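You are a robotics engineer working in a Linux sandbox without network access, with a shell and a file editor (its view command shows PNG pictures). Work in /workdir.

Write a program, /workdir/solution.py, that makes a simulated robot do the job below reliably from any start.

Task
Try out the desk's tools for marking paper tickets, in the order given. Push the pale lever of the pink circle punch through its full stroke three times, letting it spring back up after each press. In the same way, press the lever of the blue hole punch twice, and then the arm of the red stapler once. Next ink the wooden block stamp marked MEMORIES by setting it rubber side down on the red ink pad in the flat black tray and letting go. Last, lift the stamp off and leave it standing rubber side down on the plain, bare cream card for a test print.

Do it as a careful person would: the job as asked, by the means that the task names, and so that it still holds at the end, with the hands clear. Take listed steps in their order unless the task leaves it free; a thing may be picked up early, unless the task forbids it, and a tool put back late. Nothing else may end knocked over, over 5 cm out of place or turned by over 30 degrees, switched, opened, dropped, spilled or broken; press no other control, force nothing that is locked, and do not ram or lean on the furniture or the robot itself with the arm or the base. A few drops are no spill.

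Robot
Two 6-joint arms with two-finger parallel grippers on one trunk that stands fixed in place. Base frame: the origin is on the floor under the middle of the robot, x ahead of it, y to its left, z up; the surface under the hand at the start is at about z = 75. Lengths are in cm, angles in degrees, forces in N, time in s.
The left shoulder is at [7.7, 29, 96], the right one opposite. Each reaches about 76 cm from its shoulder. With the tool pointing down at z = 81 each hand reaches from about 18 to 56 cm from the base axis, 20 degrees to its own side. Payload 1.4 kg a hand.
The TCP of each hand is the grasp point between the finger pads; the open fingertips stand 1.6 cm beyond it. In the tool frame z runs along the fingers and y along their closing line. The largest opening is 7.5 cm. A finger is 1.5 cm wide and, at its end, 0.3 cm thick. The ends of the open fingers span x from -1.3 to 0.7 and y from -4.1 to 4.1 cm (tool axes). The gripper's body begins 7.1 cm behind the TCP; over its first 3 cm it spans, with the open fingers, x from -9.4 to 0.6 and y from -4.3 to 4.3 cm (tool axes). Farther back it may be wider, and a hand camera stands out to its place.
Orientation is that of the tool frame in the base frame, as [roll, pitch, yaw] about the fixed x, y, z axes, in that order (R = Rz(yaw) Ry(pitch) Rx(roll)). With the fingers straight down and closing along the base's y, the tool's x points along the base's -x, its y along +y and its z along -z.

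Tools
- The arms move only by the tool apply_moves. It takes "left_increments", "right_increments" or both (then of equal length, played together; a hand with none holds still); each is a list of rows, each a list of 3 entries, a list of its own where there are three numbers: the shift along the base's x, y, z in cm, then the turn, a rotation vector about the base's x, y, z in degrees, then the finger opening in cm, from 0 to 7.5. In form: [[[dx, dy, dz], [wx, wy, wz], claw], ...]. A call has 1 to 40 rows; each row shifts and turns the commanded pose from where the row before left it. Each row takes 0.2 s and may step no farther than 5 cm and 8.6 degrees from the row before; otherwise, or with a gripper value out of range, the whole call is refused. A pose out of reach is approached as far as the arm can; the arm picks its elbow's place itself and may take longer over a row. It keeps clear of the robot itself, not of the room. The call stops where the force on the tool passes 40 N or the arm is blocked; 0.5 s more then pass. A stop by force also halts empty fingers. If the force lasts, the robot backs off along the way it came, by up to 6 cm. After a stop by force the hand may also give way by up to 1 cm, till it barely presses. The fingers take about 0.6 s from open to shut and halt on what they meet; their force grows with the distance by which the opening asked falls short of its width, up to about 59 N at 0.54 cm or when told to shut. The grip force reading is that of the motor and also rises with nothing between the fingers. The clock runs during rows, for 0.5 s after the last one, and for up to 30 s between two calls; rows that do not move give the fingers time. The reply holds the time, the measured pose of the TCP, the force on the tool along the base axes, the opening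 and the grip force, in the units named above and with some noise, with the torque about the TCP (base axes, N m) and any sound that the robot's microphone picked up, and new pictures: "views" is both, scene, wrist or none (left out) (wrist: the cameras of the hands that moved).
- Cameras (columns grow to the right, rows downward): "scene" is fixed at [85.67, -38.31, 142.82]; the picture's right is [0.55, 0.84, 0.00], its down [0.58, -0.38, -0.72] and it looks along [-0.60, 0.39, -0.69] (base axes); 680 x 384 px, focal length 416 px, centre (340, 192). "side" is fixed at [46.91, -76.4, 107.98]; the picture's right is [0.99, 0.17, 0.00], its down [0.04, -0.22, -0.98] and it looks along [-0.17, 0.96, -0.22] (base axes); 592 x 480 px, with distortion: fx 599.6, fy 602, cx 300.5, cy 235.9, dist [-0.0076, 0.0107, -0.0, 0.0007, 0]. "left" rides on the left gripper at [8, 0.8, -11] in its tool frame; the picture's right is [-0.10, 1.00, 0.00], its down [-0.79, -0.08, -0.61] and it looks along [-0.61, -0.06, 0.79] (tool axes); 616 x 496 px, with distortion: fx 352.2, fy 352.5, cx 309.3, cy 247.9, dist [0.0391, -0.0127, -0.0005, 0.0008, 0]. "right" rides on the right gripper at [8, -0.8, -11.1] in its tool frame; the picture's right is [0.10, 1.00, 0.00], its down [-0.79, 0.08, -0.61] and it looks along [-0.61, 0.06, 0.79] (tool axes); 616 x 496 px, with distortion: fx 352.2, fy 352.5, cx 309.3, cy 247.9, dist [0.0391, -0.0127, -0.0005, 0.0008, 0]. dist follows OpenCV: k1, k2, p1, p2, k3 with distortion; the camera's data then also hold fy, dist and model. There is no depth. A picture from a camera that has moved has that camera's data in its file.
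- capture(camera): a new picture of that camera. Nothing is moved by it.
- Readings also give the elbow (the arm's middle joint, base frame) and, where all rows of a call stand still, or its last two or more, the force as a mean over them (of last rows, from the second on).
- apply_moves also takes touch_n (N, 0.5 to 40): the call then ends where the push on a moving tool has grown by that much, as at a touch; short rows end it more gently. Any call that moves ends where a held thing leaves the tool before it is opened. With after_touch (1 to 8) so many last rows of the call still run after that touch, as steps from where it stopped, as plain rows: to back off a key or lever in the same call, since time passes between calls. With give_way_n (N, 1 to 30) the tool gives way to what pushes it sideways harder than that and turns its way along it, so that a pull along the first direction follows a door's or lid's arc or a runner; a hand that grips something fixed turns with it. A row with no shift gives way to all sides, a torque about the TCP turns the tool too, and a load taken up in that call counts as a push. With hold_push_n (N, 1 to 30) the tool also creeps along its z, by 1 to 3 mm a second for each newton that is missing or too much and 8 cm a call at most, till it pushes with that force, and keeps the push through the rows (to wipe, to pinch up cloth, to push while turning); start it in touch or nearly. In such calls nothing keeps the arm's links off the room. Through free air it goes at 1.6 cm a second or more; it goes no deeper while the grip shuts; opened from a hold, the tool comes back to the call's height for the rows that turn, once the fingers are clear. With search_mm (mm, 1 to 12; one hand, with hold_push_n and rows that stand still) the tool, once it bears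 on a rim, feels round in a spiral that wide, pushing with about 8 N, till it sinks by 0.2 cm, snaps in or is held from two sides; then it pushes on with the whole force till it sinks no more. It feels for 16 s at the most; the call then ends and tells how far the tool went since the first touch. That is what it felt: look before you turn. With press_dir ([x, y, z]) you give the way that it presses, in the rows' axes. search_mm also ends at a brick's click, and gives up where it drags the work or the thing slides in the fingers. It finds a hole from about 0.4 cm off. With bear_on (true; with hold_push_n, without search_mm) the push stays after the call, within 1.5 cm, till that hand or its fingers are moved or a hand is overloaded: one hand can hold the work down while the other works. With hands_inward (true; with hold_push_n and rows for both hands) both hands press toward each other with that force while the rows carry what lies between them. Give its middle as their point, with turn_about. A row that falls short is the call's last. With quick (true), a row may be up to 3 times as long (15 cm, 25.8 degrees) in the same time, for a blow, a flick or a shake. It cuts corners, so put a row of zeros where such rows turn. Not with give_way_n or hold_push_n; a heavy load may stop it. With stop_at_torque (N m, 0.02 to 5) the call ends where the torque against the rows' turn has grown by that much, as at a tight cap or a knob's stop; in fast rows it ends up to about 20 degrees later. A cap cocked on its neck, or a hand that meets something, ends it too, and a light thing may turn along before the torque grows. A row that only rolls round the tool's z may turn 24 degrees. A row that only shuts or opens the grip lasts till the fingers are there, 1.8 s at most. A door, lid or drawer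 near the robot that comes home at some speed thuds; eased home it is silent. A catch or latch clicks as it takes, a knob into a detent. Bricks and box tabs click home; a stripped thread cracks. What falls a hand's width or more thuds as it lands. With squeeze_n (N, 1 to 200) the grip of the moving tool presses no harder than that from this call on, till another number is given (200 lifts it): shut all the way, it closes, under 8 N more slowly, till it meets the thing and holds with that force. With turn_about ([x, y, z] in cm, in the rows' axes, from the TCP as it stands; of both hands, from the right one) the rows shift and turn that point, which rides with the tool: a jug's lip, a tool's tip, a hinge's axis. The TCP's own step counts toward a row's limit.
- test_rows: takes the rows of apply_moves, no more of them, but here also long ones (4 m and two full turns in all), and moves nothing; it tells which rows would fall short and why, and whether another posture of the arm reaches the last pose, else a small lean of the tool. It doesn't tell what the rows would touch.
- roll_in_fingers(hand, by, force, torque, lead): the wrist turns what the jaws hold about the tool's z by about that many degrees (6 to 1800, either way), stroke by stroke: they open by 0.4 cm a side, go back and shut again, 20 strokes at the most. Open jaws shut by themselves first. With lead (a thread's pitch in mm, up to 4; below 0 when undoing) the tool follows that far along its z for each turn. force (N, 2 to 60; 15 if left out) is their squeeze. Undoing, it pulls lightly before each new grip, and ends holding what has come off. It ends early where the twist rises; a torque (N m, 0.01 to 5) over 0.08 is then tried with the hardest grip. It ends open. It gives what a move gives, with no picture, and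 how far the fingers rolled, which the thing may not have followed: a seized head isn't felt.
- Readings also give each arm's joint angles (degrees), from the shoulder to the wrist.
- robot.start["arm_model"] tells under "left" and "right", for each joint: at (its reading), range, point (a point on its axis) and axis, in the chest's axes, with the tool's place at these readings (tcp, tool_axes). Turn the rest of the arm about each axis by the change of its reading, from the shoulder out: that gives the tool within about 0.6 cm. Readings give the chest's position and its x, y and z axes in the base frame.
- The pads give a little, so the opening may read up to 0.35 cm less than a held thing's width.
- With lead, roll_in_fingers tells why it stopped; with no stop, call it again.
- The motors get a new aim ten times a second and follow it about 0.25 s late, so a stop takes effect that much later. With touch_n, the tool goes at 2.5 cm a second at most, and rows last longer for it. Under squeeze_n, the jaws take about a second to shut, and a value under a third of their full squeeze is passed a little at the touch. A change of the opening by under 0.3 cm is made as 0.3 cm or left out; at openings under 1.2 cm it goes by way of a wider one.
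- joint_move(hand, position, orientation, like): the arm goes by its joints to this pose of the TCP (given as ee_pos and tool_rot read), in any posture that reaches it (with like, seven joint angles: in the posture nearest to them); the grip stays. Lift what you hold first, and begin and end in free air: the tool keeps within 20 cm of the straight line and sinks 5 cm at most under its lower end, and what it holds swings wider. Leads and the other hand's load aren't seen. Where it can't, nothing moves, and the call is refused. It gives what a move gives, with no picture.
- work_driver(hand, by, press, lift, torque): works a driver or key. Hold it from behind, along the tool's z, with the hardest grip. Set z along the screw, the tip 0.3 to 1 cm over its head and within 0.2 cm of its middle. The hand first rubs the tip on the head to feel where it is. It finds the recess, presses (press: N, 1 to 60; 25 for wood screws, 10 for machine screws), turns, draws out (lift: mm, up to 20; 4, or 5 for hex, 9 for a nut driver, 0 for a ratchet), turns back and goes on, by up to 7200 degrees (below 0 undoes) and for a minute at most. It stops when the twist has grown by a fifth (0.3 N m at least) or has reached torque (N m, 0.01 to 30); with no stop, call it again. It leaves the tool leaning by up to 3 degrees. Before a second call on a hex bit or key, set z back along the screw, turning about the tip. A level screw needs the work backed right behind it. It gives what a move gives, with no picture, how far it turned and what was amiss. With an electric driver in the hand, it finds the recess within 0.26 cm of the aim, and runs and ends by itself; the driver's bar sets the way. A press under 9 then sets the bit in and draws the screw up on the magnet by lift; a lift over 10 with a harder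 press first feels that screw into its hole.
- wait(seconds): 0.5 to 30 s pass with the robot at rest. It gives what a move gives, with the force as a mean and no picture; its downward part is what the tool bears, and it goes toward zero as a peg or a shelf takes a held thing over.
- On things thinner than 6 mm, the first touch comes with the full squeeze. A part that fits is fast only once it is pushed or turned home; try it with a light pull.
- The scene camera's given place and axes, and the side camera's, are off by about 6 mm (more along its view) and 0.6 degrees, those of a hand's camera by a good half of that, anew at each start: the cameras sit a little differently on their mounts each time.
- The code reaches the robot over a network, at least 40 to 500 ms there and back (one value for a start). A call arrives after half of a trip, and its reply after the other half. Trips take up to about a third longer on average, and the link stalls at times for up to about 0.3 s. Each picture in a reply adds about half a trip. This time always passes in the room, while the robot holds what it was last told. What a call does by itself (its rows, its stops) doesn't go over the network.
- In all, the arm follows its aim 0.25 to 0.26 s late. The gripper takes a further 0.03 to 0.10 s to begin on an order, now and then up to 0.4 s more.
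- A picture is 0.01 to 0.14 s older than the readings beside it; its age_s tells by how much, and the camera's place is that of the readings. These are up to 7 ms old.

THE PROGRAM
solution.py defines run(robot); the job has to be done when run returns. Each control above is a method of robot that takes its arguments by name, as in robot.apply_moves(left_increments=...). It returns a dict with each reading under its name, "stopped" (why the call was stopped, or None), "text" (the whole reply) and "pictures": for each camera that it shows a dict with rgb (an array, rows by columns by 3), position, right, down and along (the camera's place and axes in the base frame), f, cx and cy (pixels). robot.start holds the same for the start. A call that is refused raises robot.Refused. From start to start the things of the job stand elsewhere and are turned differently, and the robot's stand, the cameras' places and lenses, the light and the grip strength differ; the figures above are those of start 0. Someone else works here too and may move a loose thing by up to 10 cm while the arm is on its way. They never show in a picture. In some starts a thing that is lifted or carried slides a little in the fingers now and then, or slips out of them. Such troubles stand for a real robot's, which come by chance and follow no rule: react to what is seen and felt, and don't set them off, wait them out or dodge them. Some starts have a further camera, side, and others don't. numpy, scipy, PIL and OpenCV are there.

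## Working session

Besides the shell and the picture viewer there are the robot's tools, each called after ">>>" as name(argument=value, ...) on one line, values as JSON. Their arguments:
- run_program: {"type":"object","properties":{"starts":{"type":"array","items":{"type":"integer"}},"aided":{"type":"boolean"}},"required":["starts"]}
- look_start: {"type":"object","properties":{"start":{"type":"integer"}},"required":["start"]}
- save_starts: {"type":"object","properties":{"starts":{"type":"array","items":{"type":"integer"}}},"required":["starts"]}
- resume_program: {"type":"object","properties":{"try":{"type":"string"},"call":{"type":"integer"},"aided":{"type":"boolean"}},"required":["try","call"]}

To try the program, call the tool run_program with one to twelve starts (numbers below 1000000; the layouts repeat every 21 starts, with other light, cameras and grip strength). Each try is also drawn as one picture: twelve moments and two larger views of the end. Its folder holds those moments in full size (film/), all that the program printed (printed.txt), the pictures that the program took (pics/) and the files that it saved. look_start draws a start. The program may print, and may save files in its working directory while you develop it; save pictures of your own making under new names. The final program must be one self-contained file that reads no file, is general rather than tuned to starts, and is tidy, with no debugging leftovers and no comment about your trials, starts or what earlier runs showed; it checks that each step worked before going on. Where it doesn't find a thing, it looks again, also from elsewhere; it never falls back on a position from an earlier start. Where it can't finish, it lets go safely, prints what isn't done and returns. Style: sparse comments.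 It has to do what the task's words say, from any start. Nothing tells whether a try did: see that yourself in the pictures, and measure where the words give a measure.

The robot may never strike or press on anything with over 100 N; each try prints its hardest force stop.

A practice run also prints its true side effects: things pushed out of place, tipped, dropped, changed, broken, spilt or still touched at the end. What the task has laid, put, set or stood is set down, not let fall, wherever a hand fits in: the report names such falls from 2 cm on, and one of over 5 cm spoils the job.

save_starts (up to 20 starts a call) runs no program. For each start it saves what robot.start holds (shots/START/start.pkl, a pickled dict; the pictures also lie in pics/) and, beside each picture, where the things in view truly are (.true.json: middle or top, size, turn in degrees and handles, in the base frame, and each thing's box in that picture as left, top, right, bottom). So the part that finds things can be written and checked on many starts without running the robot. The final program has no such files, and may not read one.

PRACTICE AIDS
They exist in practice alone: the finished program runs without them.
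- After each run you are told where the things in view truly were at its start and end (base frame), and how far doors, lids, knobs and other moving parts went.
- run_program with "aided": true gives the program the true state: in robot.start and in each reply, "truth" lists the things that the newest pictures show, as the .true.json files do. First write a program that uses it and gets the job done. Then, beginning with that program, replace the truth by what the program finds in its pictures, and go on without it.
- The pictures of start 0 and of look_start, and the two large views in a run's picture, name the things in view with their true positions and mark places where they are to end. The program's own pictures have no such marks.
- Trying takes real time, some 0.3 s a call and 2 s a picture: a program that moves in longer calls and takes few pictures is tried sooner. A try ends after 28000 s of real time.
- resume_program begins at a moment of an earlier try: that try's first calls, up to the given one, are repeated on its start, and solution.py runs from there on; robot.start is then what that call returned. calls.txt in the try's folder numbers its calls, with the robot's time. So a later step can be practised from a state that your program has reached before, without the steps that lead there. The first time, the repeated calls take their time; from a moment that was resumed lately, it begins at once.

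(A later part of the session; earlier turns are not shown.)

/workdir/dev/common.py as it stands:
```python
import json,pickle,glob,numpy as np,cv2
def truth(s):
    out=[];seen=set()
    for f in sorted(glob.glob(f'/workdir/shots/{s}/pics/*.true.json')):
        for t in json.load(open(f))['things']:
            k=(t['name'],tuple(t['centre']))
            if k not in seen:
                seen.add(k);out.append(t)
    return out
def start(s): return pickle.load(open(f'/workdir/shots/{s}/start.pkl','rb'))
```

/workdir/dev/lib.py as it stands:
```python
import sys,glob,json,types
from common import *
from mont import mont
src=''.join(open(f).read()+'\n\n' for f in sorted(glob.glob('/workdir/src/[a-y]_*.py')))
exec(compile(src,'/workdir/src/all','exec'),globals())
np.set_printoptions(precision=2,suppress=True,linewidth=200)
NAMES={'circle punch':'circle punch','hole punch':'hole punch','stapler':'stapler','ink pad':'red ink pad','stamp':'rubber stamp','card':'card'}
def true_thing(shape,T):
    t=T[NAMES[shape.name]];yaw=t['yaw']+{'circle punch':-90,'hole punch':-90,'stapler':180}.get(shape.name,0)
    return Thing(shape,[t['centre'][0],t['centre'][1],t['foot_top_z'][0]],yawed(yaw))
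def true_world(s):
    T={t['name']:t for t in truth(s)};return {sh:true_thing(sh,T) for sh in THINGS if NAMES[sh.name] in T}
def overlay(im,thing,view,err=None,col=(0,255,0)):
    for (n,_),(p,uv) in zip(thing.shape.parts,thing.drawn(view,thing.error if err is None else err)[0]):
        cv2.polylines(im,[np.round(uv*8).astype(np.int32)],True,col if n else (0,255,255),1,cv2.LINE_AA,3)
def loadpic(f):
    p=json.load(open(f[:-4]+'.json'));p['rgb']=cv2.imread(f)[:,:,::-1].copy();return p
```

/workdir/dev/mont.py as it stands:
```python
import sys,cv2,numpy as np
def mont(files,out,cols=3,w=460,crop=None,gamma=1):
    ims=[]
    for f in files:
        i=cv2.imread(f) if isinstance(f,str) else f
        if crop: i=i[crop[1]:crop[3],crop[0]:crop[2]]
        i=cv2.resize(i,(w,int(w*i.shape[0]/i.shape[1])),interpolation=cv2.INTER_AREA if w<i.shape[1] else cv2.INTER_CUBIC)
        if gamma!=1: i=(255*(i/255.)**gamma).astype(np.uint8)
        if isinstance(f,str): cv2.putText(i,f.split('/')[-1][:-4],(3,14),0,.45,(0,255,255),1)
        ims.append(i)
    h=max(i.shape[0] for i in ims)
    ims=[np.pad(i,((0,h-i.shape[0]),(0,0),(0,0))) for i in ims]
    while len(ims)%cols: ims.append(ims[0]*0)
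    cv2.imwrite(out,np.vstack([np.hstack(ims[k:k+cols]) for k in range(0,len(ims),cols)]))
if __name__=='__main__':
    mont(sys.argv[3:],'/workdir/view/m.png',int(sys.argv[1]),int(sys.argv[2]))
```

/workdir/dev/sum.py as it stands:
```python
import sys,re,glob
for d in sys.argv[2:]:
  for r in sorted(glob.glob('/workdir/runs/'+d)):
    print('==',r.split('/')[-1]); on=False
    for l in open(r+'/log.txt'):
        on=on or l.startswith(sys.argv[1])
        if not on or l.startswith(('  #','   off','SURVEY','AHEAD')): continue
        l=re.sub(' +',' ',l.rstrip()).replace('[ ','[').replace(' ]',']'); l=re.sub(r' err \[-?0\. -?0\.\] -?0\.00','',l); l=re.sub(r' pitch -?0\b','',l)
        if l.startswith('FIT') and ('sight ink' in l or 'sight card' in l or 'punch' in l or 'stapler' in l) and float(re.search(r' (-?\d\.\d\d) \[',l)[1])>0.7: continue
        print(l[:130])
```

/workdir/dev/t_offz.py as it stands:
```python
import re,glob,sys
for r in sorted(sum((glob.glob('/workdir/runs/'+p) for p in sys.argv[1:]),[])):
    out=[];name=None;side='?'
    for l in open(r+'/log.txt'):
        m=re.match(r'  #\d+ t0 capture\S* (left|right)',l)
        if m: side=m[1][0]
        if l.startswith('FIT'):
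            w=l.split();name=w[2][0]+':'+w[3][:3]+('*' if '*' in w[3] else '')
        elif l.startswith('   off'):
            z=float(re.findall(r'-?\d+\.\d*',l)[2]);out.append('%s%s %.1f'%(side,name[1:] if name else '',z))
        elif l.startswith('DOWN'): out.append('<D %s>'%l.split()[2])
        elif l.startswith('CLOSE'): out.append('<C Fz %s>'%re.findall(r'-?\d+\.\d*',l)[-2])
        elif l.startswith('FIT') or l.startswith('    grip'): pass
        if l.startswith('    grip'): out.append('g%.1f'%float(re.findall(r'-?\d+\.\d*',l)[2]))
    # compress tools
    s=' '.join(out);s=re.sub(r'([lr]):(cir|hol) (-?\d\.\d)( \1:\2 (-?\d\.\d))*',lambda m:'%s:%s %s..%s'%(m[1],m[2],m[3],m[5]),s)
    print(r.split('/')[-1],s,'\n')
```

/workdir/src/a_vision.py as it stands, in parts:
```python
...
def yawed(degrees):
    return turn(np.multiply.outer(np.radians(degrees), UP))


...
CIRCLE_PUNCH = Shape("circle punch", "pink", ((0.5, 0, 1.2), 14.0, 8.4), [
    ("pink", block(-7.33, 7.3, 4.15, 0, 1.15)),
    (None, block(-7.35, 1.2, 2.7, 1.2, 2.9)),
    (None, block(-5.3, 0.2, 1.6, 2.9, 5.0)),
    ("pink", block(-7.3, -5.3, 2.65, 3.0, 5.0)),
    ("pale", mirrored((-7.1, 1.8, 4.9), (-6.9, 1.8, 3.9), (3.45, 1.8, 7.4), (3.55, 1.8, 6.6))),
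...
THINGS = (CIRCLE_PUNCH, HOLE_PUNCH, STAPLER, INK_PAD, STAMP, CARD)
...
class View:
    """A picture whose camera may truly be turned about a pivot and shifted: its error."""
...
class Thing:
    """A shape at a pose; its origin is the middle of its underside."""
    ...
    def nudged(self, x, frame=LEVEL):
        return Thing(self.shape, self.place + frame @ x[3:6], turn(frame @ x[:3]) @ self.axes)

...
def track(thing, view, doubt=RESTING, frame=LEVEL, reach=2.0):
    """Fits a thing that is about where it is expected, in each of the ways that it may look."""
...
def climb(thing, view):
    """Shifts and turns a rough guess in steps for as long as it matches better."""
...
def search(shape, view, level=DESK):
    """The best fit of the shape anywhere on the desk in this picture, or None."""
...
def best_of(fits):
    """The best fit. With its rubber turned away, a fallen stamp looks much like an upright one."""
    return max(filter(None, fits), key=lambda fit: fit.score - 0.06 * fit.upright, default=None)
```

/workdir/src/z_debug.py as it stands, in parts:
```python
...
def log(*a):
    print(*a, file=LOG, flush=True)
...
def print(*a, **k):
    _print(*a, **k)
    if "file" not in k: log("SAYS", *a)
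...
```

>>> run_program(starts=[1011,1012,1015,1016,1018,1019,1021,1022])

```text
start 1011: the program ran to its end; ended at 425 s after 229 calls; force stops 0; side effects: none; picture: runs/027_start1011/film.png
truly, at the start (base frame, cm): punch lever middle [49.5, -5.0, 80.8], turned to -14.0 degrees (shut -14.0, open 0.0); hole punch lever middle [48.0, -22.0, 80.8], turned to -0.0 degrees (shut 0.0, open 16.0); stapler arm middle [47.0, 9.8, 79.1], turned to -0.0 degrees (shut 0.0, open 9.0); rubber stamp middle [38.4, 16.5, 76.2], turned -28.0 degrees; red ink pad middle [49.6, 29.5, 75.8], turned -51.0 degrees; card middle [62.5, -4.0, 75.0], turned 80.0 degrees; stapler middle [47.0, 10.0, 76.6], turned -90.0 degrees; punch ram middle [49.0, -5.0, 78.8], slid to 1.22 (shut -0.1, open 1.4); card strip middle [46.2, -7.0, 76.2], turned -90.0 degrees; circle punch middle [47.8, -5.0, 77.5], turned -90.0 degrees; hole punch middle [49.0, -22.0, 76.9], turned -90.0 degrees
truly, at the end (base frame, cm): punch lever middle [49.6, -5.0, 80.8], turned to -14.0 degrees (shut -14.0, open 0.0); hole punch lever middle [48.0, -22.0, 80.8], turned to -0.0 degrees (shut 0.0, open 16.0); stapler arm middle [47.0, 9.8, 79.1], turned to -0.0 degrees (shut 0.0, open 9.0); rubber stamp middle [63.2, -4.3, 76.3], turned -107.0 degrees; red ink pad middle [49.6, 29.4, 75.8], turned -51.0 degrees; card middle [62.8, -3.7, 75.0], turned 82.0 degrees; hole punch middle [49.1, -22.0, 76.9], turned -90.0 degrees
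truly, parts that move: punch lever turns from -14 (shut) to 0 (open) degrees: -14 at the start, -14 to 0 on the way, -14 at the end; hole punch lever turns from 0 (shut) to 16 (open) degrees: -0 at the start, -0 to 16 on the way, -0 at the end; stapler arm turns from 0 (shut) to 9 (open) degrees: -0 at the start, -0 to 9 on the way, -0 at the end; punch ram slides from -1 (shut) to 14 (open) mm: 12.2 at the start, -0 to 12.2 on the way, 12.2 at the end

start 1012: the program ran to its end; ended at 350 s after 194 calls; force stops 1, the hardest at 40 N; side effects: none; picture: runs/027_start1012/film.png
truly, at the start (base frame, cm): punch lever middle [44.5, -5.0, 80.8], turned to -14.0 degrees (shut -14.0, open 0.0); hole punch lever middle [43.0, -22.0, 80.8], turned to -0.0 degrees (shut 0.0, open 16.0); stapler arm middle [42.0, 9.9, 79.1], turned to -0.0 degrees (shut 0.0, open 9.0); rubber stamp middle [28.2, 10.9, 76.2], turned 119.0 degrees; red ink pad middle [42.6, 22.9, 75.8], turned -167.0 degrees; card middle [60.0, -0.7, 75.0], turned 155.0 degrees; punch ram middle [44.0, -5.0, 78.8], slid to 1.22 (shut -0.1, open 1.4); card strip middle [41.2, -7.0, 76.2], turned -90.0 degrees; stapler middle [42.0, 10.0, 76.6], turned -90.0 degrees; circle punch middle [42.8, -5.0, 77.5], turned -90.0 degrees; hole punch middle [44.0, -22.0, 76.9], turned -90.0 degrees; self-adhesive button middle [62.1, 27.5, 75.4], turned -70.0 degrees; self-adhesive button middle [67.0, -8.5, 75.3], turned -90.0 degrees; self-adhesive button middle [66.5, -18.5, 75.3], turned -40.0 degrees; short piece of twine middle [64.1, 28.7, 75.3]; self-adhesive button middle [67.5, -13.5, 75.3], turned -65.0 degrees
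truly, at the end (base frame, cm): punch lever middle [44.6, -5.0, 80.8], turned to -14.0 degrees (shut -14.0, open 0.0); hole punch lever middle [43.0, -22.0, 80.8], turned to -0.0 degrees (shut 0.0, open 16.0); stapler arm middle [42.0, 9.8, 79.1], turned to -0.0 degrees (shut 0.0, open 9.0); rubber stamp middle [59.9, -0.4, 76.3], turned 133.0 degrees; red ink pad middle [42.6, 22.8, 75.8], turned -167.0 degrees; card middle [60.1, -0.8, 75.0], turned 155.0 degrees; hole punch middle [44.1, -22.0, 76.9], turned -90.0 degrees; black paper offcut middle [56.6, 58.6, 75.0], its own corners [[52.5, 59.2, 75.0], [55.8, 55.1, 75.0], [60.4, 57.5, 75.0], [57.6, 62.7, 75.0]], 100% lying open; card strip middle [58.0, -36.5, 75.0], turned -93.0 degrees; film strip paper middle [59.3, 53.9, 75.0], its own corners [[56.6, 54.8, 75.0], [57.7, 51.6, 75.0], [62.0, 53.1, 75.0], [61.0, 56.3, 75.0]], 100% lying open; paper camera middle [59.3, 56.2, 75.2], its own corners [[57.5, 58.4, 75.2], [56.4, 55.8, 75.2], [61.1, 53.9, 75.2], [62.2, 56.5, 75.3]], 100% lying open; white tape roll middle [59.5, 61.8, 75.7], turned -90.0 degrees; starry paper card middle [58.8, 62.6, 75.1], its own corners [[56.7, 66.1, 75.1], [56.3, 58.6, 75.1], [61.0, 59.1, 75.2], [61.2, 66.6, 75.2]], 100% lying open
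truly, parts that move: punch lever turns from -14 (shut) to 0 (open) degrees: -14 at the start, -14 to 0 on the way, -14 at the end; hole punch lever turns from 0 (shut) to 16 (open) degrees: -0 at the start, -0 to 16 on the way, -0 at the end; stapler arm turns from 0 (shut) to 9 (open) degrees: -0 at the start, -0 to 9 on the way, -0 at the end; punch ram slides from -1 (shut) to 14 (open) mm: 12.2 at the start, -0 to 12.2 on the way, 12.2 at the end

start 1015: the program ran to its end; ended at 340 s after 192 calls; force stops 0; side effects: none; picture: runs/027_start1015/film.png
truly, at the start (base frame, cm): punch lever middle [39.5, -5.0, 80.8], turned to -14.0 degrees (shut -14.0, open 0.0); hole punch lever middle [38.0, -22.0, 80.8], turned to -0.0 degrees (shut 0.0, open 16.0); stapler arm middle [37.0, 9.9, 79.1], turned to -0.0 degrees (shut 0.0, open 9.0); rubber stamp middle [25.3, 17.0, 76.2], turned -167.0 degrees; red ink pad middle [40.5, 27.8, 75.8], turned 56.0 degrees; card middle [52.9, -11.8, 75.0], turned -51.0 degrees; stapler middle [37.0, 10.0, 76.6], turned -90.0 degrees; punch ram middle [39.0, -5.0, 78.8], slid to 1.22 (shut -0.1, open 1.4); hole punch middle [39.0, -22.0, 76.9], turned -90.0 degrees; circle punch middle [37.8, -5.0, 77.5], turned -90.0 degrees; card strip middle [36.2, -7.0, 76.2], turned -90.0 degrees; card strip middle [53.0, -36.5, 75.0], turned -93.0 degrees; self-adhesive button middle [57.1, 27.5, 75.4], turned -70.0 degrees; short piece of twine middle [59.1, 28.7, 75.3]; heart sticker middle [60.3, 25.0, 75.2], turned -90.0 degrees; long piece of twine middle [62.8, 16.9, 75.5]
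truly, at the end (base frame, cm): punch lever middle [39.6, -5.0, 80.8], turned to -14.0 degrees (shut -14.0, open 0.0); hole punch lever middle [38.0, -22.0, 80.8], turned to -0.0 degrees (shut 0.0, open 16.0); stapler arm middle [37.0, 9.8, 79.1], turned to -0.0 degrees (shut 0.0, open 9.0); rubber stamp middle [53.1, -11.5, 76.3], turned 122.0 degrees; red ink pad middle [40.5, 27.8, 75.8], turned 56.0 degrees; card middle [53.1, -12.0, 75.0], turned -51.0 degrees; hole punch middle [39.1, -22.0, 76.9], turned -90.0 degrees; card strip middle [53.0, -36.5, 75.0], turned -93.0 degrees; black paper offcut middle [51.6, 58.6, 75.0], its own corners [[47.5, 59.2, 75.0], [50.8, 55.1, 75.0], [55.4, 57.5, 75.0], [52.6, 62.7, 75.0]], 100% lying open; film strip paper middle [54.3, 54.0, 75.0], its own corners [[51.6, 54.8, 75.0], [52.7, 51.6, 75.0], [57.0, 53.1, 75.0], [56.0, 56.3, 75.0]], 100% lying open; paper camera middle [54.3, 56.2, 75.2], its own corners [[52.5, 58.4, 75.2], [51.4, 55.8, 75.2], [56.1, 53.9, 75.2], [57.2, 56.5, 75.3]], 100% lying open; white tape roll middle [54.5, 61.8, 75.7], turned -90.0 degrees; starry paper card middle [53.8, 62.6, 75.1], its own corners [[51.7, 66.1, 75.1], [51.3, 58.6, 75.1], [56.0, 59.1, 75.2], [56.2, 66.6, 75.2]], 100% lying open; paper ticket middle [54.5, 61.9, 75.2], its own corners [[52.6, 62.7, 75.2], [54.6, 59.7, 75.2], [56.4, 61.0, 75.3], [54.4, 64.0, 75.2]], 100% lying open; round paper tag middle [57.7, 57.9, 75.3], its own corners [[55.8, 59.8, 75.2], [55.8, 55.8, 75.3], [59.7, 56.0, 75.4], [59.7, 60.1, 75.3]], 100% lying open; backing card middle [56.9, 60.2, 75.2], its own corners [[52.2, 67.3, 75.1], [50.8, 54.5, 75.1], [61.4, 53.0, 75.3], [63.1, 66.0, 75.4]], 100% lying open
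truly, parts that move: punch lever turns from -14 (shut) to 0 (open) degrees: -14 at the start, -14 to 0 on the way, -14 at the end; hole punch lever turns from 0 (shut) to 16 (open) degrees: -0 at the start, -0 to 16 on the way, -0 at the end; stapler arm turns from 0 (shut) to 9 (open) degrees: -0 at the start, -0 to 9 on the way, -0 at the end; punch ram slides from -1 (shut) to 14 (open) mm: 12.2 at the start, -0 to 12.2 on the way, 12.2 at the end

start 1016: the program ran to its end; ended at 379 s after 211 calls; force stops 1, the hardest at 40 N; side effects: none; picture: runs/027_start1016/film.png
truly, at the start (base frame, cm): punch lever middle [44.5, -5.0, 80.8], turned to -14.0 degrees (shut -14.0, open 0.0); hole punch lever middle [43.0, -22.0, 80.8], turned to -0.0 degrees (shut 0.0, open 16.0); stapler arm middle [42.0, 9.9, 79.1], turned to -0.0 degrees (shut 0.0, open 9.0); rubber stamp middle [28.0, 27.9, 76.2], turned 37.0 degrees; red ink pad middle [45.2, 29.3, 75.8], turned -145.0 degrees; card middle [58.4, -1.4, 75.0], turned 115.0 degrees; punch ram middle [44.0, -5.0, 78.8], slid to 1.22 (shut -0.1, open 1.4); card strip middle [41.2, -7.0, 76.2], turned -90.0 degrees; circle punch middle [42.8, -5.0, 77.5], turned -90.0 degrees; hole punch middle [44.0, -22.0, 76.9], turned -90.0 degrees; stapler middle [42.0, 10.0, 76.6], turned -90.0 degrees; self-adhesive button middle [62.1, 27.5, 75.4], turned -70.0 degrees; short piece of twine middle [64.1, 28.7, 75.3]; self-adhesive button middle [67.0, -8.5, 75.3], turned -90.0 degrees; self-adhesive button middle [66.5, -18.5, 75.3], turned -40.0 degrees; self-adhesive button middle [67.5, -13.5, 75.3], turned -65.0 degrees
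truly, at the end (base frame, cm): punch lever middle [44.7, -5.0, 80.8], turned to -14.0 degrees (shut -14.0, open 0.0); hole punch lever middle [43.0, -22.0, 80.8], turned to -0.0 degrees (shut 0.0, open 16.0); stapler arm middle [42.0, 9.8, 79.1], turned to -0.0 degrees (shut 0.0, open 9.0); rubber stamp middle [58.3, -1.1, 76.3], turned -50.0 degrees; red ink pad middle [45.2, 29.2, 75.8], turned -146.0 degrees; card middle [58.5, -1.5, 75.0], turned 116.0 degrees; hole punch middle [44.1, -22.0, 76.9], turned -90.0 degrees; card strip middle [58.0, -36.5, 75.0], turned -93.0 degrees; black paper offcut middle [56.6, 58.6, 75.0], its own corners [[52.5, 59.2, 75.0], [55.8, 55.1, 75.0], [60.4, 57.5, 75.0], [57.6, 62.7, 75.0]], 100% lying open; film strip paper middle [59.3, 53.9, 75.0], its own corners [[56.6, 54.8, 75.0], [57.7, 51.6, 75.0], [62.0, 53.1, 75.0], [61.0, 56.3, 75.0]], 100% lying open; paper camera middle [59.3, 56.2, 75.2], its own corners [[57.5, 58.4, 75.2], [56.4, 55.8, 75.2], [61.1, 53.9, 75.2], [62.2, 56.5, 75.3]], 100% lying open
truly, parts that move: punch lever turns from -14 (shut) to 0 (open) degrees: -14 at the start, -14 to 0 on the way, -14 at the end; hole punch lever turns from 0 (shut) to 16 (open) degrees: -0 at the start, -0 to 16 on the way, -0 at the end; stapler arm turns from 0 (shut) to 9 (open) degrees: -0 at the start, -0 to 9 on the way, -0 at the end; punch ram slides from -1 (shut) to 14 (open) mm: 12.2 at the start, -0 to 12.2 on the way, 12.2 at the end
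Trying again: the stamp has slid in the fingers.

start 1018: the program ran to its end; ended at 417 s after 210 calls; force stops 1, the hardest at 40 N; side effects: none; picture: runs/027_start1018/film.png
truly, at the start (base frame, cm): punch lever middle [44.5, 0.0, 80.8], turned to -14.0 degrees (shut -14.0, open 0.0); hole punch lever middle [43.0, -17.0, 80.8], turned to -0.0 degrees (shut 0.0, open 16.0); stapler arm middle [42.0, 14.9, 79.1], turned to -0.0 degrees (shut 0.0, open 9.0); rubber stamp middle [25.3, 31.9, 76.2], turned 156.0 degrees; red ink pad middle [47.4, 30.0, 75.8], turned -143.0 degrees; card middle [59.4, 1.3, 75.0], turned -54.0 degrees; stapler middle [42.0, 15.0, 76.6], turned -90.0 degrees; card strip middle [41.2, -2.0, 76.2], turned -90.0 degrees; punch ram middle [44.0, 0.0, 78.8], slid to 1.22 (shut -0.1, open 1.4); circle punch middle [42.9, 0.0, 77.5], turned -90.0 degrees; hole punch middle [44.0, -17.0, 76.9], turned -90.0 degrees; self-adhesive button middle [62.1, 32.5, 75.4], turned -70.0 degrees; short piece of twine middle [64.1, 33.7, 75.3]; heart sticker middle [65.3, 30.0, 75.2], turned -90.0 degrees; long piece of twine middle [67.8, 22.0, 75.5]; ticket booth sticker middle [68.3, 16.9, 75.6], turned -90.0 degrees
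truly, at the end (base frame, cm): punch lever middle [44.7, 0.0, 80.8], turned to -14.0 degrees (shut -14.0, open 0.0); hole punch lever middle [43.1, -17.0, 80.8], turned to -0.0 degrees (shut 0.0, open 16.0); stapler arm middle [42.0, 14.8, 79.1], turned to -0.0 degrees (shut 0.0, open 9.0); rubber stamp middle [59.7, 1.2, 76.3], turned 118.0 degrees; red ink pad middle [47.0, 30.5, 75.8], turned -141.0 degrees; card middle [59.8, 1.0, 75.0], turned -55.0 degrees; hole punch middle [44.1, -17.0, 76.9], turned -90.0 degrees; stapler middle [42.0, 15.0, 76.6], turned -90.0 degrees; card strip middle [58.0, -31.5, 75.0], turned -93.0 degrees; black paper offcut middle [56.6, 63.6, 75.0], its own corners [[52.5, 64.3, 75.0], [55.8, 60.1, 75.0], [60.4, 62.5, 75.0], [57.6, 67.7, 75.0]], 100% lying open; film strip paper middle [59.3, 59.0, 75.0], its own corners [[56.6, 59.8, 75.0], [57.7, 56.6, 75.0], [62.0, 58.1, 75.0], [61.0, 61.4, 75.0]], 100% lying open; paper word strip middle [56.0, 66.4, 75.1], its own corners [[55.8, 67.8, 75.1], [55.7, 65.0, 75.1], [56.2, 64.9, 75.1], [56.3, 67.8, 75.1]], 100% lying open; paper camera middle [59.3, 61.2, 75.2], its own corners [[57.5, 63.4, 75.2], [56.4, 60.8, 75.2], [61.1, 59.0, 75.2], [62.2, 61.5, 75.3]], 100% lying open
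truly, parts that move: punch lever turns from -14 (shut) to 0 (open) degrees: -14 at the start, -14 to 0 on the way, -14 at the end; hole punch lever turns from 0 (shut) to 16 (open) degrees: -0 at the start, -0 to 16 on the way, -0 at the end; stapler arm turns from 0 (shut) to 9 (open) degrees: -0 at the start, -0 to 9 on the way, -0 at the end; punch ram slides from -1 (shut) to 14 (open) mm: 12.2 at the start, -0 to 12.2 on the way, 12.2 at the end
Trying again: the circle punch has been moved.
Trying again: the circle punch has been moved.

start 1019: the program ran to its end; ended at 342 s after 197 calls; force stops 0; side effects: none; picture: runs/027_start1019/film.png
truly, at the start (base frame, cm): punch lever middle [39.5, -5.0, 80.8], turned to -14.0 degrees (shut -14.0, open 0.0); hole punch lever middle [38.0, -22.0, 80.8], turned to -0.0 degrees (shut 0.0, open 16.0); stapler arm middle [37.0, 9.9, 79.1], turned to -0.0 degrees (shut 0.0, open 9.0); rubber stamp middle [22.9, 19.2, 76.2], turned 146.0 degrees; red ink pad middle [39.6, 32.4, 75.8], turned -70.0 degrees; card middle [57.9, -2.1, 75.0], turned 168.0 degrees; stapler middle [37.0, 10.0, 76.6], turned -90.0 degrees; punch ram middle [39.0, -5.0, 78.8], slid to 1.22 (shut -0.1, open 1.4); circle punch middle [37.8, -5.0, 77.5], turned -90.0 degrees; card strip middle [36.2, -7.0, 76.2], turned -90.0 degrees; hole punch middle [39.0, -22.0, 76.9], turned -90.0 degrees; card strip middle [53.0, -36.5, 75.0], turned -93.0 degrees; self-adhesive button middle [57.1, 27.5, 75.4], turned -70.0 degrees; heart sticker middle [60.3, 25.0, 75.2], turned -90.0 degrees; long piece of twine middle [62.8, 16.9, 75.5]; ticket booth sticker middle [63.3, 11.9, 75.6], turned -90.0 degrees
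truly, at the end (base frame, cm): punch lever middle [39.6, -5.0, 80.8], turned to -14.0 degrees (shut -14.0, open 0.0); hole punch lever middle [38.0, -22.0, 80.8], turned to -0.0 degrees (shut 0.0, open 16.0); stapler arm middle [37.0, 9.8, 79.1], turned to -0.0 degrees (shut 0.0, open 9.0); rubber stamp middle [57.8, -2.0, 76.3], turned 144.0 degrees; red ink pad middle [39.7, 32.4, 75.8], turned -70.0 degrees; card middle [58.2, -2.2, 75.0], turned 168.0 degrees; hole punch middle [39.1, -22.0, 76.9], turned -90.0 degrees; card strip middle [53.0, -36.5, 75.0], turned -93.0 degrees; self-adhesive button middle [57.1, 27.5, 75.4], turned -70.0 degrees; stapler middle [37.0, 10.0, 76.6], turned -90.0 degrees; card strip middle [36.3, -7.0, 76.2], turned -90.0 degrees
truly, parts that move: punch lever turns from -14 (shut) to 0 (open) degrees: -14 at the start, -14 to 0 on the way, -14 at the end; hole punch lever turns from 0 (shut) to 16 (open) degrees: -0 at the start, -0 to 16 on the way, -0 at the end; stapler arm turns from 0 (shut) to 9 (open) degrees: -0 at the start, -0 to 9 on the way, -0 at the end; punch ram slides from -1 (shut) to 14 (open) mm: 12.2 at the start, -0 to 12.2 on the way, 12.2 at the end
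Trying again: the circle punch has been moved.
Trying again: the hole punch has been moved.

start 1021: the program ran to its end; ended at 388 s after 199 calls; force stops 0; side effects: none; picture: runs/027_start1021/film.png
truly, at the start (base frame, cm): punch lever middle [44.5, 0.0, 80.8], turned to -14.0 degrees (shut -14.0, open 0.0); hole punch lever middle [43.0, -17.0, 80.8], turned to -0.0 degrees (shut 0.0, open 16.0); stapler arm middle [42.0, 14.9, 79.1], turned to -0.0 degrees (shut 0.0, open 9.0); rubber stamp middle [24.4, 23.1, 76.2], turned -60.0 degrees; red ink pad middle [43.4, 35.0, 75.8], turned -86.0 degrees; card middle [61.0, 4.9, 75.0], turned -49.0 degrees; stapler middle [42.0, 15.0, 76.6], turned -90.0 degrees; hole punch middle [44.0, -17.0, 76.9], turned -90.0 degrees; punch ram middle [44.0, 0.0, 78.8], slid to 1.22 (shut -0.1, open 1.4); circle punch middle [42.9, 0.0, 77.5], turned -90.0 degrees; card strip middle [58.0, -31.5, 75.0], turned -93.0 degrees; card strip middle [41.2, -2.0, 76.2], turned -90.0 degrees; self-adhesive button middle [62.1, 32.5, 75.4], turned -70.0 degrees; short piece of twine middle [64.1, 33.7, 75.3]; heart sticker middle [65.3, 30.0, 75.2], turned -90.0 degrees
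truly, at the end (base frame, cm): punch lever middle [44.6, -0.1, 80.8], turned to -14.0 degrees (shut -14.0, open 0.0); hole punch lever middle [43.0, -17.0, 80.8], turned to -0.0 degrees (shut 0.0, open 16.0); stapler arm middle [42.0, 14.8, 79.1], turned to -0.0 degrees (shut 0.0, open 9.0); rubber stamp middle [60.7, 5.2, 76.3], turned 153.0 degrees; red ink pad middle [42.4, 34.9, 75.8], turned -89.0 degrees; card middle [61.1, 4.9, 75.0], turned -49.0 degrees; hole punch middle [44.1, -17.0, 76.9], turned -90.0 degrees; stapler middle [42.0, 15.0, 76.6], turned -90.0 degrees; card strip middle [58.0, -31.5, 75.0], turned -93.0 degrees; black paper offcut middle [56.6, 63.6, 75.0], its own corners [[52.5, 64.2, 75.0], [55.8, 60.1, 75.0], [60.4, 62.5, 75.0], [57.6, 67.7, 75.0]], 100% lying open; film strip paper middle [59.3, 58.9, 75.0], its own corners [[56.6, 59.8, 75.0], [57.7, 56.6, 75.0], [62.0, 58.1, 75.0], [61.0, 61.3, 75.0]], 100% lying open
truly, parts that move: punch lever turns from -14 (shut) to 0 (open) degrees: -14 at the start, -14 to 0 on the way, -14 at the end; hole punch lever turns from 0 (shut) to 16 (open) degrees: -0 at the start, -0 to 16 on the way, -0 at the end; stapler arm turns from 0 (shut) to 9 (open) degrees: -0 at the start, -0 to 9 on the way, -0 at the end; punch ram slides from -1 (shut) to 14 (open) mm: 12.2 at the start, -0 to 12.2 on the way, 12.2 at the end

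start 1022: the program ran to its end; ended at 364 s after 190 calls; force stops 1, the hardest at 40 N; side effects: none; picture: runs/027_start1022/film.png
truly, at the start (base frame, cm): punch lever middle [44.5, -5.0, 80.8], turned to -14.0 degrees (shut -14.0, open 0.0); hole punch lever middle [43.0, -22.0, 80.8], turned to -0.0 degrees (shut 0.0, open 16.0); stapler arm middle [42.0, 9.9, 79.1], turned to -0.0 degrees (shut 0.0, open 9.0); rubber stamp middle [41.0, 33.3, 76.2], turned -110.0 degrees; red ink pad middle [44.7, 23.9, 75.8], turned 169.0 degrees; card middle [56.9, -5.7, 75.0], turned 83.0 degrees; stapler middle [42.0, 10.0, 76.6], turned -90.0 degrees; hole punch middle [44.0, -22.0, 76.9], turned -90.0 degrees; self-adhesive button middle [62.1, 27.5, 75.4], turned -70.0 degrees; punch ram middle [44.0, -5.0, 78.8], slid to 1.22 (shut -0.1, open 1.4); card strip middle [58.0, -36.5, 75.0], turned -93.0 degrees; short piece of twine middle [64.1, 28.7, 75.3]; circle punch middle [42.8, -5.0, 77.5], turned -90.0 degrees; heart sticker middle [65.3, 25.0, 75.2], turned -90.0 degrees; card strip middle [41.2, -7.0, 76.2], turned -90.0 degrees; long piece of twine middle [67.8, 16.9, 75.5]
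truly, at the end (base frame, cm): punch lever middle [44.6, -5.0, 80.8], turned to -14.0 degrees (shut -14.0, open 0.0); hole punch lever middle [43.0, -22.0, 80.8], turned to -0.0 degrees (shut 0.0, open 16.0); stapler arm middle [42.0, 9.8, 79.1], turned to -0.0 degrees (shut 0.0, open 9.0); rubber stamp middle [57.2, -5.0, 76.3], turned 106.0 degrees; red ink pad middle [44.7, 23.8, 75.8], turned 169.0 degrees; card middle [57.1, -5.9, 75.0], turned 82.0 degrees; hole punch middle [44.1, -22.0, 76.9], turned -90.0 degrees; black paper offcut middle [56.6, 58.6, 75.0], its own corners [[52.5, 59.2, 75.0], [55.8, 55.1, 75.0], [60.4, 57.5, 75.0], [57.6, 62.7, 75.0]], 100% lying open; card strip middle [58.0, -36.5, 75.0], turned -93.0 degrees; film strip paper middle [59.3, 53.9, 75.0], its own corners [[56.6, 54.8, 75.0], [57.7, 51.6, 75.0], [62.0, 53.1, 75.0], [61.0, 56.3, 75.0]], 100% lying open; paper camera middle [59.3, 56.2, 75.2], its own corners [[57.5, 58.4, 75.2], [56.4, 55.8, 75.2], [61.1, 53.9, 75.2], [62.2, 56.5, 75.3]], 100% lying open; white tape roll middle [59.5, 61.8, 75.7], turned -90.0 degrees; starry paper card middle [58.8, 62.6, 75.1], its own corners [[56.7, 66.1, 75.1], [56.3, 58.6, 75.1], [61.0, 59.1, 75.2], [61.2, 66.6, 75.2]], 100% lying open
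truly, parts that move: punch lever turns from -14 (shut) to 0 (open) degrees: -14 at the start, -14 to 0 on the way, -14 at the end; hole punch lever turns from 0 (shut) to 16 (open) degrees: -0 at the start, -0 to 16 on the way, -0 at the end; stapler arm turns from 0 (shut) to 9 (open) degrees: -0 at the start, -0 to 9 on the way, -0 at the end; punch ram slides from -1 (shut) to 14 (open) mm: 12.2 at the start, -0 to 12.2 on the way, 12.2 at the end
```

```bash
cd /workdir; cat > dev/brief.py <<'EOF'
import re,glob,sys
for r in sorted(sum((glob.glob('/workdir/runs/'+p) for p in sys.argv[1:]),[])):
    out=[]
    for l in open(r+'/log.txt'):
        w=l.split()
        if l.startswith('PRESS'): out.append('|'+w[1][:3]+':'+(w[-5][0] if len(w)>4 else '?'))
        elif l.startswith('STROKE'): out.append('%s/%.0f/%s'%(w[2],float(w[4]),w[8]))
        elif 'stopped in' in l: out.append('STOP(%s)'%w[2].split('<')[-1])
        elif l.startswith('CLOSE'): out.append('C%s%s'%(w[1][0],re.findall(r'-?\d+\.\d*',l)[-2]))
        elif l.startswith('DOWN'): out.append('D%s r%s'%(w[2],re.search(r'room \[ *(\S+)\]',l)[1]))
        elif l.startswith('SAYS'): out.append('"%s"'%l[19:60].strip())
        elif l.startswith('FIT') and float(re.search(r' (-?\d\.\d\d) \[',l)[1])<0.7: out.append('<%s>'%' '.join(l.split('[')[0].split()[1:]))
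    print(r.split('/')[-1][4:],' '.join(out))
EOF
python3 dev/brief.py '027_*'; for s in 1018 1019; do grep -E "^(SURVEY|FIT|SAYS|   off)" runs/027_start$s/log.txt | head -12 | cut -c1-260; done
```

```text
start1011 |cir:r 0.17/26/3 0.18/25/6 0.12/24/6 |hol:r 0.07/21/2 0.15/22/2 |sta:l -0.03/18/3 Cl-0.3 D0.11 r7.51 Cl1.7 Cr1.4 D-0.70 r1.84
start1012 |cir:r STOP(stroke) 0.14/25/5 0.12/24/5 |hol:r 0.15/26/3 0.17/23/2 |sta:l 0.13/16/2 Cl4.0 D0.01 r2.65 Cl1.6 D-0.02 r2.32
start1015 |cir:r 0.08/29/2 0.06/26/4 0.07/27/5 |hol:r 0.14/30/0 0.23/30/0 |sta:l 0.13/20/2 Cl0.5 D-0.50 r6.18 Cl2.2 D0.04 r1.75
start1016 |cir:r STOP(stroke) 0.15/25/5 0.16/25/5 |hol:r 0.14/21/2 0.24/22/2 |sta:l 0.10/19/2 Cl2.0 D-0.05 r8.24 Cl1.8 <20 sight card 0.60> "the stamp has slid in the fingers." D0.15 r3.24
start1018 |cir:r <1 sight circle punch 0.59> "the circle punch has been moved." |cir:l "the circle punch has been moved." |cir:l STOP(stroke) 0.15/25/6 0.19/26/7 |hol:r 0.46/25/2 0.56/30/1 |sta:l 0.19/18/2 Cl1.1 D0.57 r6.85 Cl1.8 D-0.23 r1.34
start1019 |cir:r "the circle punch has been moved." |cir:r 0.07/26/2 0.12/25/4 0.08/25/4 |hol:r "the hole punch has been moved." |hol:r 0.13/28/2 0.16/28/2 |sta:l -0.10/20/2 Cl1.7 D0.19 r6.01 Cl2.0 D-0.13 r1.62
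start1021 |cir:l 0.19/25/2 0.29/24/6 0.21/24/6 |hol:r 0.28/21/2 0.32/25/2 |sta:l 0.14/17/2 Cl1.8 D-0.18 r7.78 Cl0.7 D0.05 r3.61
start1022 |cir:r STOP(stroke) 0.18/24/5 0.13/26/5 |hol:r 0.10/26/2 0.12/23/2 |sta:l -0.00/17/2 Cl2.1 D0.14 r3.96 Cl2.7 D-0.21 r1.32
SURVEY 4.9s circle punch [42.81 -0.69 75.  ] 180 0.86; hole punch [ 44.04 -17.79  75.  ] -179 0.88; stapler [41.88 14.54 75.  ] 90 0.86; ink pad [47.42 29.73 75.  ] 37 0.83; stamp [25.14 31.58 75.  ] 156 0.67; card [59.56  0.73 75.  ] 126 0.94;
FIT 1 sight circle punch 0.59 [41.99  3.35 75.  ] yaw -162 pitch -0 err [-1.77  2.37] -0.63
   off [ 0.    0.   -0.63] [-1.77  2.37  0.01] change None
SAYS Trying again: the circle punch has been moved.
FIT 2 sight circle punch 0.95 [42.86 -0.04 75.  ] yaw 177 pitch 0 err [ 2.18 -2.59] 0.11
   off [-0.    0.    0.11] [ 2.18 -2.59  0.01] change None
SAYS Trying again: the circle punch has been moved.
FIT 3 sight circle punch 0.94 [43.16  0.33 75.  ] yaw 177 pitch 0 err [0.71 0.07] -0.20
   off [-0.01 -0.   -0.09] [ 2.88 -2.52 -0.01] change 0.5114947411781595
FIT 4 sight circle punch 0.94 [43.01 -0.08 75.  ] yaw 177 pitch 0 err [-0.06  0.08] -0.03
   off [-0.01  0.   -0.13] [ 2.83 -2.44 -0.01] change 0.4341416395349643
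FIT 5 sight circle punch 0.94 [43.19 -0.04 75.  ] yaw 177 pitch 0 err [-0.45  0.16] 0.02
SURVEY 5.2s circle punch [36.45 -7.58 75.  ] -179 0.85; hole punch [ 37.5  -25.08  75.  ] -178 0.96; stapler [35.55  8.12 75.  ] 89 0.93; ink pad [38.41 31.18 75.  ] 110 0.88; stamp [21.03 17.52 75.  ] 147 0.96; card [57.01 -4.33 75.  ] 168 0.93;
FIT 1 sight circle punch 0.93 [38.03 -4.33 75.  ] yaw 179 pitch 0 err [ 0.37 -0.54] 0.16
   off [-0.   -0.    0.16] [ 0.37 -0.54  0.  ] change None
SAYS Trying again: the circle punch has been moved.
FIT 2 sight circle punch 0.94 [37.86 -4.78 75.  ] yaw 179 pitch -0 err [-0.78  0.54] -0.21
   off [ 0.    0.   -0.05] [-0.41  0.    0.  ] change 0.5199152037787234
FIT 3 sight circle punch 0.94 [37.86 -4.61 75.  ] yaw 179 pitch 0 err [ 0.31 -0.2 ] -0.01
   off [ 0.    0.   -0.06] [-0.1 -0.2  0. ] change 0.16314942831283596
FIT 4 sight circle punch 0.94 [38.   -4.83 75.  ] yaw 179 pitch -0 err [-0.48  0.25] -0.06
   off [-0.    0.   -0.12] [-0.58  0.05  0.  ] change 0.25520855013666216
FIT 5 sight circle punch 0.94 [38.   -4.71 75.  ] yaw 179 pitch 0 err [ 0.35 -0.2 ] 0.04
   off [-0.    0.   -0.08] [-0.23 -0.15  0.  ] change 0.12966271575617552
```

```bash
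cd /workdir; python3 dev/mont.py 3 480 runs/027_start1018/fit01.jpg runs/027_start1018/fit02.jpg runs/027_start1016/fit20.jpg; sed -n 1,8p runs/027_start1018/log.txt | cut -c1-150; grep -n -B3 -A12 "^FIT 20" runs/027_start1016/log.txt | grep -v "  #" | cut -c1-140
```

```text
  #1 t0 views<survey scene   p None F None w None 
SURVEY 4.9s circle punch [42.81 -0.69 75.  ] 180 0.86; hole punch [ 44.04 -17.79  75.  ] -179 0.88; stapler [41.88 14.54 75.  ] 90 0.86; ink pad [47.4
PRESS circle punch right head 40 tilt 10
  #2 t8 set_fingers<press r 4 [0. 0. 0.] p [26.5, -6.88, 98.37] F [-0.19, -0.16, 0.05] w 0.0 
  #3 t12 travel<park<look_from_afar l 16 [-8.68 22.06  0.  ] p [23.73, 44.83, 98.28] F [2.2, 1.3, 1.5] w 7.51 
  #4 t15 travel<look_from_afar<press r 14 [14.26  3.66  0.  ] p [40.5, -3.21, 98.61] F [-8.2, -5.8, -3.4] w 0.0 
  #5 t18 steer<travel<look_from_afar r 11 [  3.23   2.28 -10.07] p [43.65, -0.77, 88.89] F [-4.0, -2.3, 0.2] w 0.0 
  #7 t0 capture<view<view_past_load right   p None F None w None 
207:FIT 20 sight card 0.60 [58.45 -2.67 75.  ] yaw 116 pitch 0 err [1.98 0.22] -0.65
208-   off [ 0.   -0.   -1.34] [2.25 3.37 0.1 ] change 1.46190899489838
213-FIT 21 sight card 0.99 [57.98 -2.47 75.  ] yaw 116 pitch 0 err [1.11 0.77] -0.33
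214-   off [ 0.   -0.   -1.67] [3.36 4.14 0.12] change 0.6070720521123282
216-FIT 22 hold stamp 0.90 [58.47 -2.77 79.12] yaw -64 pitch 8 err [0. 0.] -0.00
217-    grip [ 0.28 -0.05  3.16] head -0 tilt 36
218-SAYS Trying again: the stamp has slid in the fingers.
```

View /workdir/view/m.png

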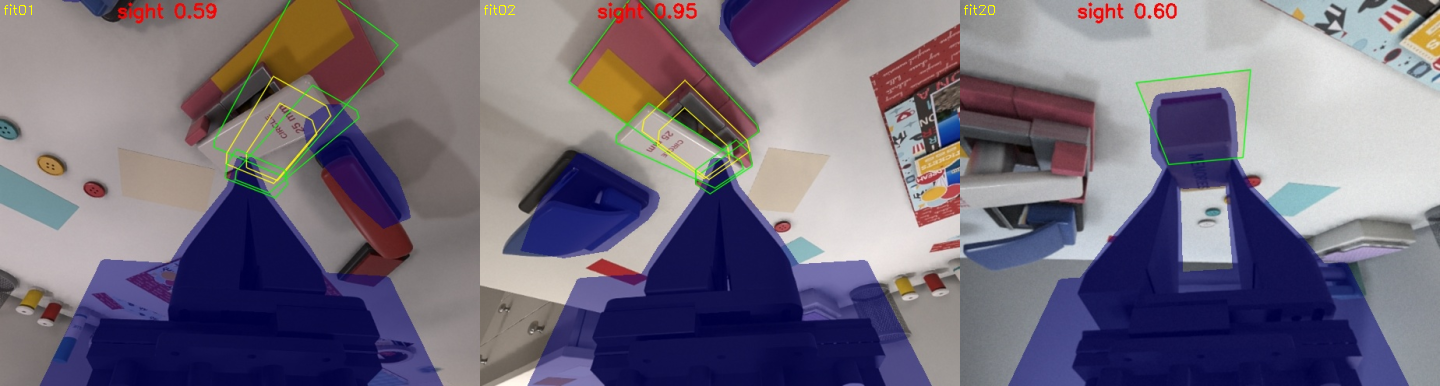

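```bash
cd /workdir/dev; cat > t_basin.py <<'EOF'
from lib import *
import pickle
from multiprocessing import Pool
cv2.setNumThreads(1)
SH={s.name:s for s in THINGS}
def load(f):
    png,free,focal,centre,radial,keep=pickle.load(open(f,'rb'));rgb=cv2.imdecode(png,1);out=[]
    for k in keep:
        v=View(dict(rgb=rgb,f=focal[0],fy=focal[1],cx=centre[0],cy=centre[1],dist=radial),(k[0],k[1]),k[2]);v.doubt=k[3]
        v.free=np.unpackbits(free)[:rgb.shape[0]*rgb.shape[1]].reshape(rgb.shape[:2]);out.append((v,)+tuple(k[4:]))
    return out
def one(f):
    items=load(f)
    if len(items)!=1: return []
    v,name,place,axes,error,guess,tag=items[0]
    if tag!='sight': return []
    sh=SH[name];ref=track(Thing(sh,place,axes),v);rng=np.random.default_rng(len(f)+int(f[-6:-4]));out=[]
    for k in range(2):
        a=rng.uniform(0,6.3);g=ref.nudged(np.r_[0,0,rng.normal()*0.08,2.8*np.cos(a),2.8*np.sin(a),0]);row=[]
        t=track(g,v);c=best_of([t,track(climb(g,v),v)]) if t.score<0.88 else t
        s=best_of([t,search(sh,v)]) if t.score<0.6 else t
        b=best_of([c,search(sh,v)]) if c.score<0.8 else c
        out.append((name,f,ref.score,[(x.score,np.linalg.norm(x.place-ref.place)) for x in (t,s,c,b)]))
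    return out
if __name__=='__main__':
    fs=sorted(f for p in sys.argv[1:] for f in glob.glob('/workdir/runs/%s/fit*.pkl'%p))
    R=sum(Pool(2).map(one,fs),[])
    for n in SH:
        r=[x for x in R if x[0]==n];a=np.array([x[3] for x in r]);bad=a[:,:,1]>1
        print(n,len(r),'ref',np.percentile([x[2] for x in r],[0,5,20,50]),'bad track/old/climb/new',bad.sum(0),'bad scores new',np.sort(a[bad[:,3],3,0])[::-1][:8])
EOF
python3 - <<'EOF'
from t_basin import *
v,name,place,axes,error,guess,tag=load('/workdir/runs/027_start1018/fit01.pkl')[0]
g=Thing(CIRCLE_PUNCH,[42.81,-0.69,75],yawed(180))
for n,f in (('track',track(g,v)),('climb',track(climb(g,v),v)),('search',search(CIRCLE_PUNCH,v))): print(n,f.score,f.place,f.yaw,np.degrees(f.error[:3]),f.error[3:])
EOF
time OMP_NUM_THREADS=1 python3 t_basin.py '027_*'
```

```text
track 0.22067271952142742 [42.64 -1.76 75.  ] 176.79782606092553 [-0.03 -0.    0.01] [ 0.    0.01 -0.23]
climb 0.9403153380343932 [42.77  1.02 75.  ] 176.57196282314757 [-5.03  0.5  -0.  ] [ 0.    0.01 -0.28]
search 0.5884789862745419 [42.    3.35 75.  ] -161.93082577349563 [-1.78  2.36  0.01] [ 0.    0.   -0.63]
circle punch 70 ref [0.93 0.94 0.94 0.95] bad track/old/climb/new [39 20  4  2] bad scores new [0.64 0.6 ]
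hole punch 50 ref [0.9  0.92 0.93 0.94] bad track/old/climb/new [6 2 0 0] bad scores new []
stapler 34 ref [0.8  0.87 0.93 0.94] bad track/old/climb/new [6 5 0 0] bad scores new []
ink pad 34 ref [0.72 0.85 0.92 0.94] bad track/old/climb/new [19  1  5  0] bad scores new []
stamp 34 ref [0.83 0.84 0.91 0.96] bad track/old/climb/new [15  2  1  0] bad scores new []
card 36 ref [0.6  0.71 0.92 0.97] bad track/old/climb/new [2 0 0 0] bad scores new []
real	0m49.930s
user	1m32.296s
sys	0m2.891s
```

```bash
cd /workdir; python3 dev/t_offz.py '027_*' | grep . | sed 's/.*hol [^ ]* //'; python3 dev/sum.py AHEAD 027_start1016 | tail -22; grep -A1 -E "^FIT (18|19|2[0-9])" runs/027_start1016/log.txt | grep -E "FIT.*card|off" | cut -c1-110
```

```text
l:sta -0.0 l:sta -0.2 l:sta 0.5 l:sta* 1.6 l:sta* 1.5 <C Fz -0.3> g2.4 l:ink 0.6 l:ink 0.9 g2.3 <D 0.11> l:sta 0.5 l:sta 0.4 l:sta 1.2 <C Fz 1.7> g1.9 g2.0 r:sta 0.2 r:sta -0.4 <C Fz 1.4> g2.4 r:car 0.0 r:car 0.1 g2.7 <D -0.70> r:sta -0.0 
l:sta -0.2 l:sta -0.4 l:sta 0.1 l:sta 0.1 <C Fz 4.0> g2.1 l:ink 0.0 l:ink 0.3 g2.2 <D 0.01> l:sta 0.0 l:sta 0.1 l:sta 0.2 <C Fz 1.6> g2.0 l:car -0.3 l:car -0.4 g2.1 <D -0.02> l:sta -0.3 
l:sta -0.3 l:sta -0.5 l:sta -0.0 l:sta 0.0 <C Fz 0.5> g2.6 l:ink 0.1 l:ink -0.3 l:ink -0.2 g2.2 <D -0.50> l:sta 0.1 l:sta 0.0 l:sta* 0.1 <C Fz 2.2> g1.5 l:car -0.8 l:car -1.2 g1.8 <D 0.04> l:sta -1.0 
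l:sta -0.5 l:sta -0.7 l:sta -0.1 l:sta 0.1 <C Fz 2.0> g2.5 l:ink -0.1 l:ink 0.5 g2.6 <D -0.05> l:sta 0.4 l:sta -0.3 l:sta* -0.7 <C Fz 1.8> g3.5 l:car -1.3 l:car -1.7 g3.2 g3.1 l:car -1.4 l:car -1.5 g3.1 <D 0.15> l:sta -1.3 
l:sta -0.3 l:sta -0.4 l:sta 0.2 l:sta 0.3 <C Fz 1.1> g2.3 l:ink -0.1 l:ink 0.3 g2.3 <D 0.57> l:sta -0.4 l:sta 0.1 l:sta* 0.7 <C Fz 1.8> g1.7 l:car -0.3 l:car -0.4 g2.0 <D -0.23> l:sta -0.3 
l:sta 0.3 l:sta -0.1 l:sta -0.1 l:sta -0.5 l:sta 0.0 <C Fz 1.7> g2.3 l:ink -0.3 l:ink -0.1 g2.1 <D 0.19> l:sta -0.1 l:sta 0.1 l:sta 0.7 <C Fz 2.0> g2.1 l:car 0.7 l:car 1.3 g2.2 <D -0.13> l:sta* 0.7 
l:sta -0.3 l:sta -0.4 l:sta 0.0 l:sta 0.0 <C Fz 1.8> g2.4 l:ink -0.2 l:ink -0.1 g2.5 <D -0.18> l:sta 0.1 l:sta 0.2 l:sta 0.3 <C Fz 0.7> g1.2 l:car -0.4 l:car -0.5 g1.7 <D 0.05> l:sta* -0.6 
l:sta -0.1 l:sta -0.2 l:sta 0.3 l:sta 0.4 <C Fz 2.1> g2.1 l:ink 0.1 l:ink 0.1 g2.4 <D 0.14> l:sta -0.1 l:sta 0.2 l:sta 0.9 <C Fz 2.7> g2.0 l:car 0.3 l:car 0.4 g2.0 <D -0.21> l:sta 0.1 
 grip [0.21 0.03 2.51] head -0 tilt -2
FIT 15 hold stamp 0.93 [45.41 29.89 81.1] yaw 35 pitch 2
 grip [0.15 0.04 2.63] head -0 tilt -2
DOWN miss -0.05 head 35 tilt -2 room [8.24] leeway 6.7
FIT 16 sight stamp 0.94 [46.2 30.31 76.6] yaw 34
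GRIP 0.7s left [0. 0. 2.12] head 34 tilt 45 w3 direct 0.05 handing inf
FIT 17 sight stamp 0.93 [46.55 29.86 76.6] yaw 34
GRIP 0.7s left [0. 0. 2.12] head 34 tilt 45 w3 direct 0.06 handing inf
FIT 18 sight stamp* 0.88 [46.29 29.58 76.6] yaw 34
CLOSE left grip [0. 0. 2.12] head 0 tilt 45 F [-0.4, 1.2, 1.8] w 2.92
FIT 19 hold stamp* 0.73 [45.78 29.79 77.18] yaw 35
 grip [-0.27 0. 3.48] head -0 tilt 44
FIT 20 sight card 0.60 [58.45 -2.67 75.] yaw 116 err [1.98 0.22] -0.65
FIT 22 hold stamp 0.90 [58.47 -2.77 79.12] yaw -64 pitch 8
 grip [0.28 -0.05 3.16] head -0 tilt 36
SAYS Trying again: the stamp has slid in the fingers.
FIT 23 hold stamp 0.92 [58.59 -2.77 83.37] yaw -64 pitch 9
 grip [0.34 -0.05 3.14] head -0 tilt 35
FIT 26 hold stamp 0.88 [57.83 -2.13 78.51] yaw -49 pitch -3
 grip [0.38 -0.03 3.15] head 0 tilt 35
DOWN miss 0.15 head -49 tilt 37 room [3.24] leeway 4.1
FIT 27 sight stamp 0.87 [58.39 -2.13 75.] yaw 131
   off [-0.   -0.01 -0.68] [0.26 3.15 0.04] change 0.5500864151505753
FIT 20 sight card 0.60 [58.45 -2.67 75.  ] yaw 116 pitch 0 err [1.98 0.22] -0.65
   off [ 0.   -0.   -1.34] [2.25 3.37 0.1 ] change 1.46190899489838
FIT 21 sight card 0.99 [57.98 -2.47 75.  ] yaw 116 pitch 0 err [1.11 0.77] -0.33
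   off [ 0.   -0.   -1.67] [3.36 4.14 0.12] change 0.6070720521123282
FIT 24 sight card 0.97 [58.26 -2.63 75.  ] yaw 116 pitch 0 err [-0.66 -0.43] 0.26
   off [ 0.  -0.  -1.4] [2.7  3.7  0.11] change 0.4002942322553689
FIT 25 sight card 0.98 [58.07 -2.88 75.  ] yaw 116 pitch 0 err [0.95 1.06] -0.11
   off [ 0.    0.   -1.52] [3.66 4.76 0.11] change 0.33057701641940823
FIT 27 sight card 0.93 [58.58 -2.49 75.  ] yaw 117 pitch 0 err [-0.75 -1.3 ] 0.24
   off [-0.   -0.   -1.27] [2.9  3.46 0.11] change 0.66584971235904
```

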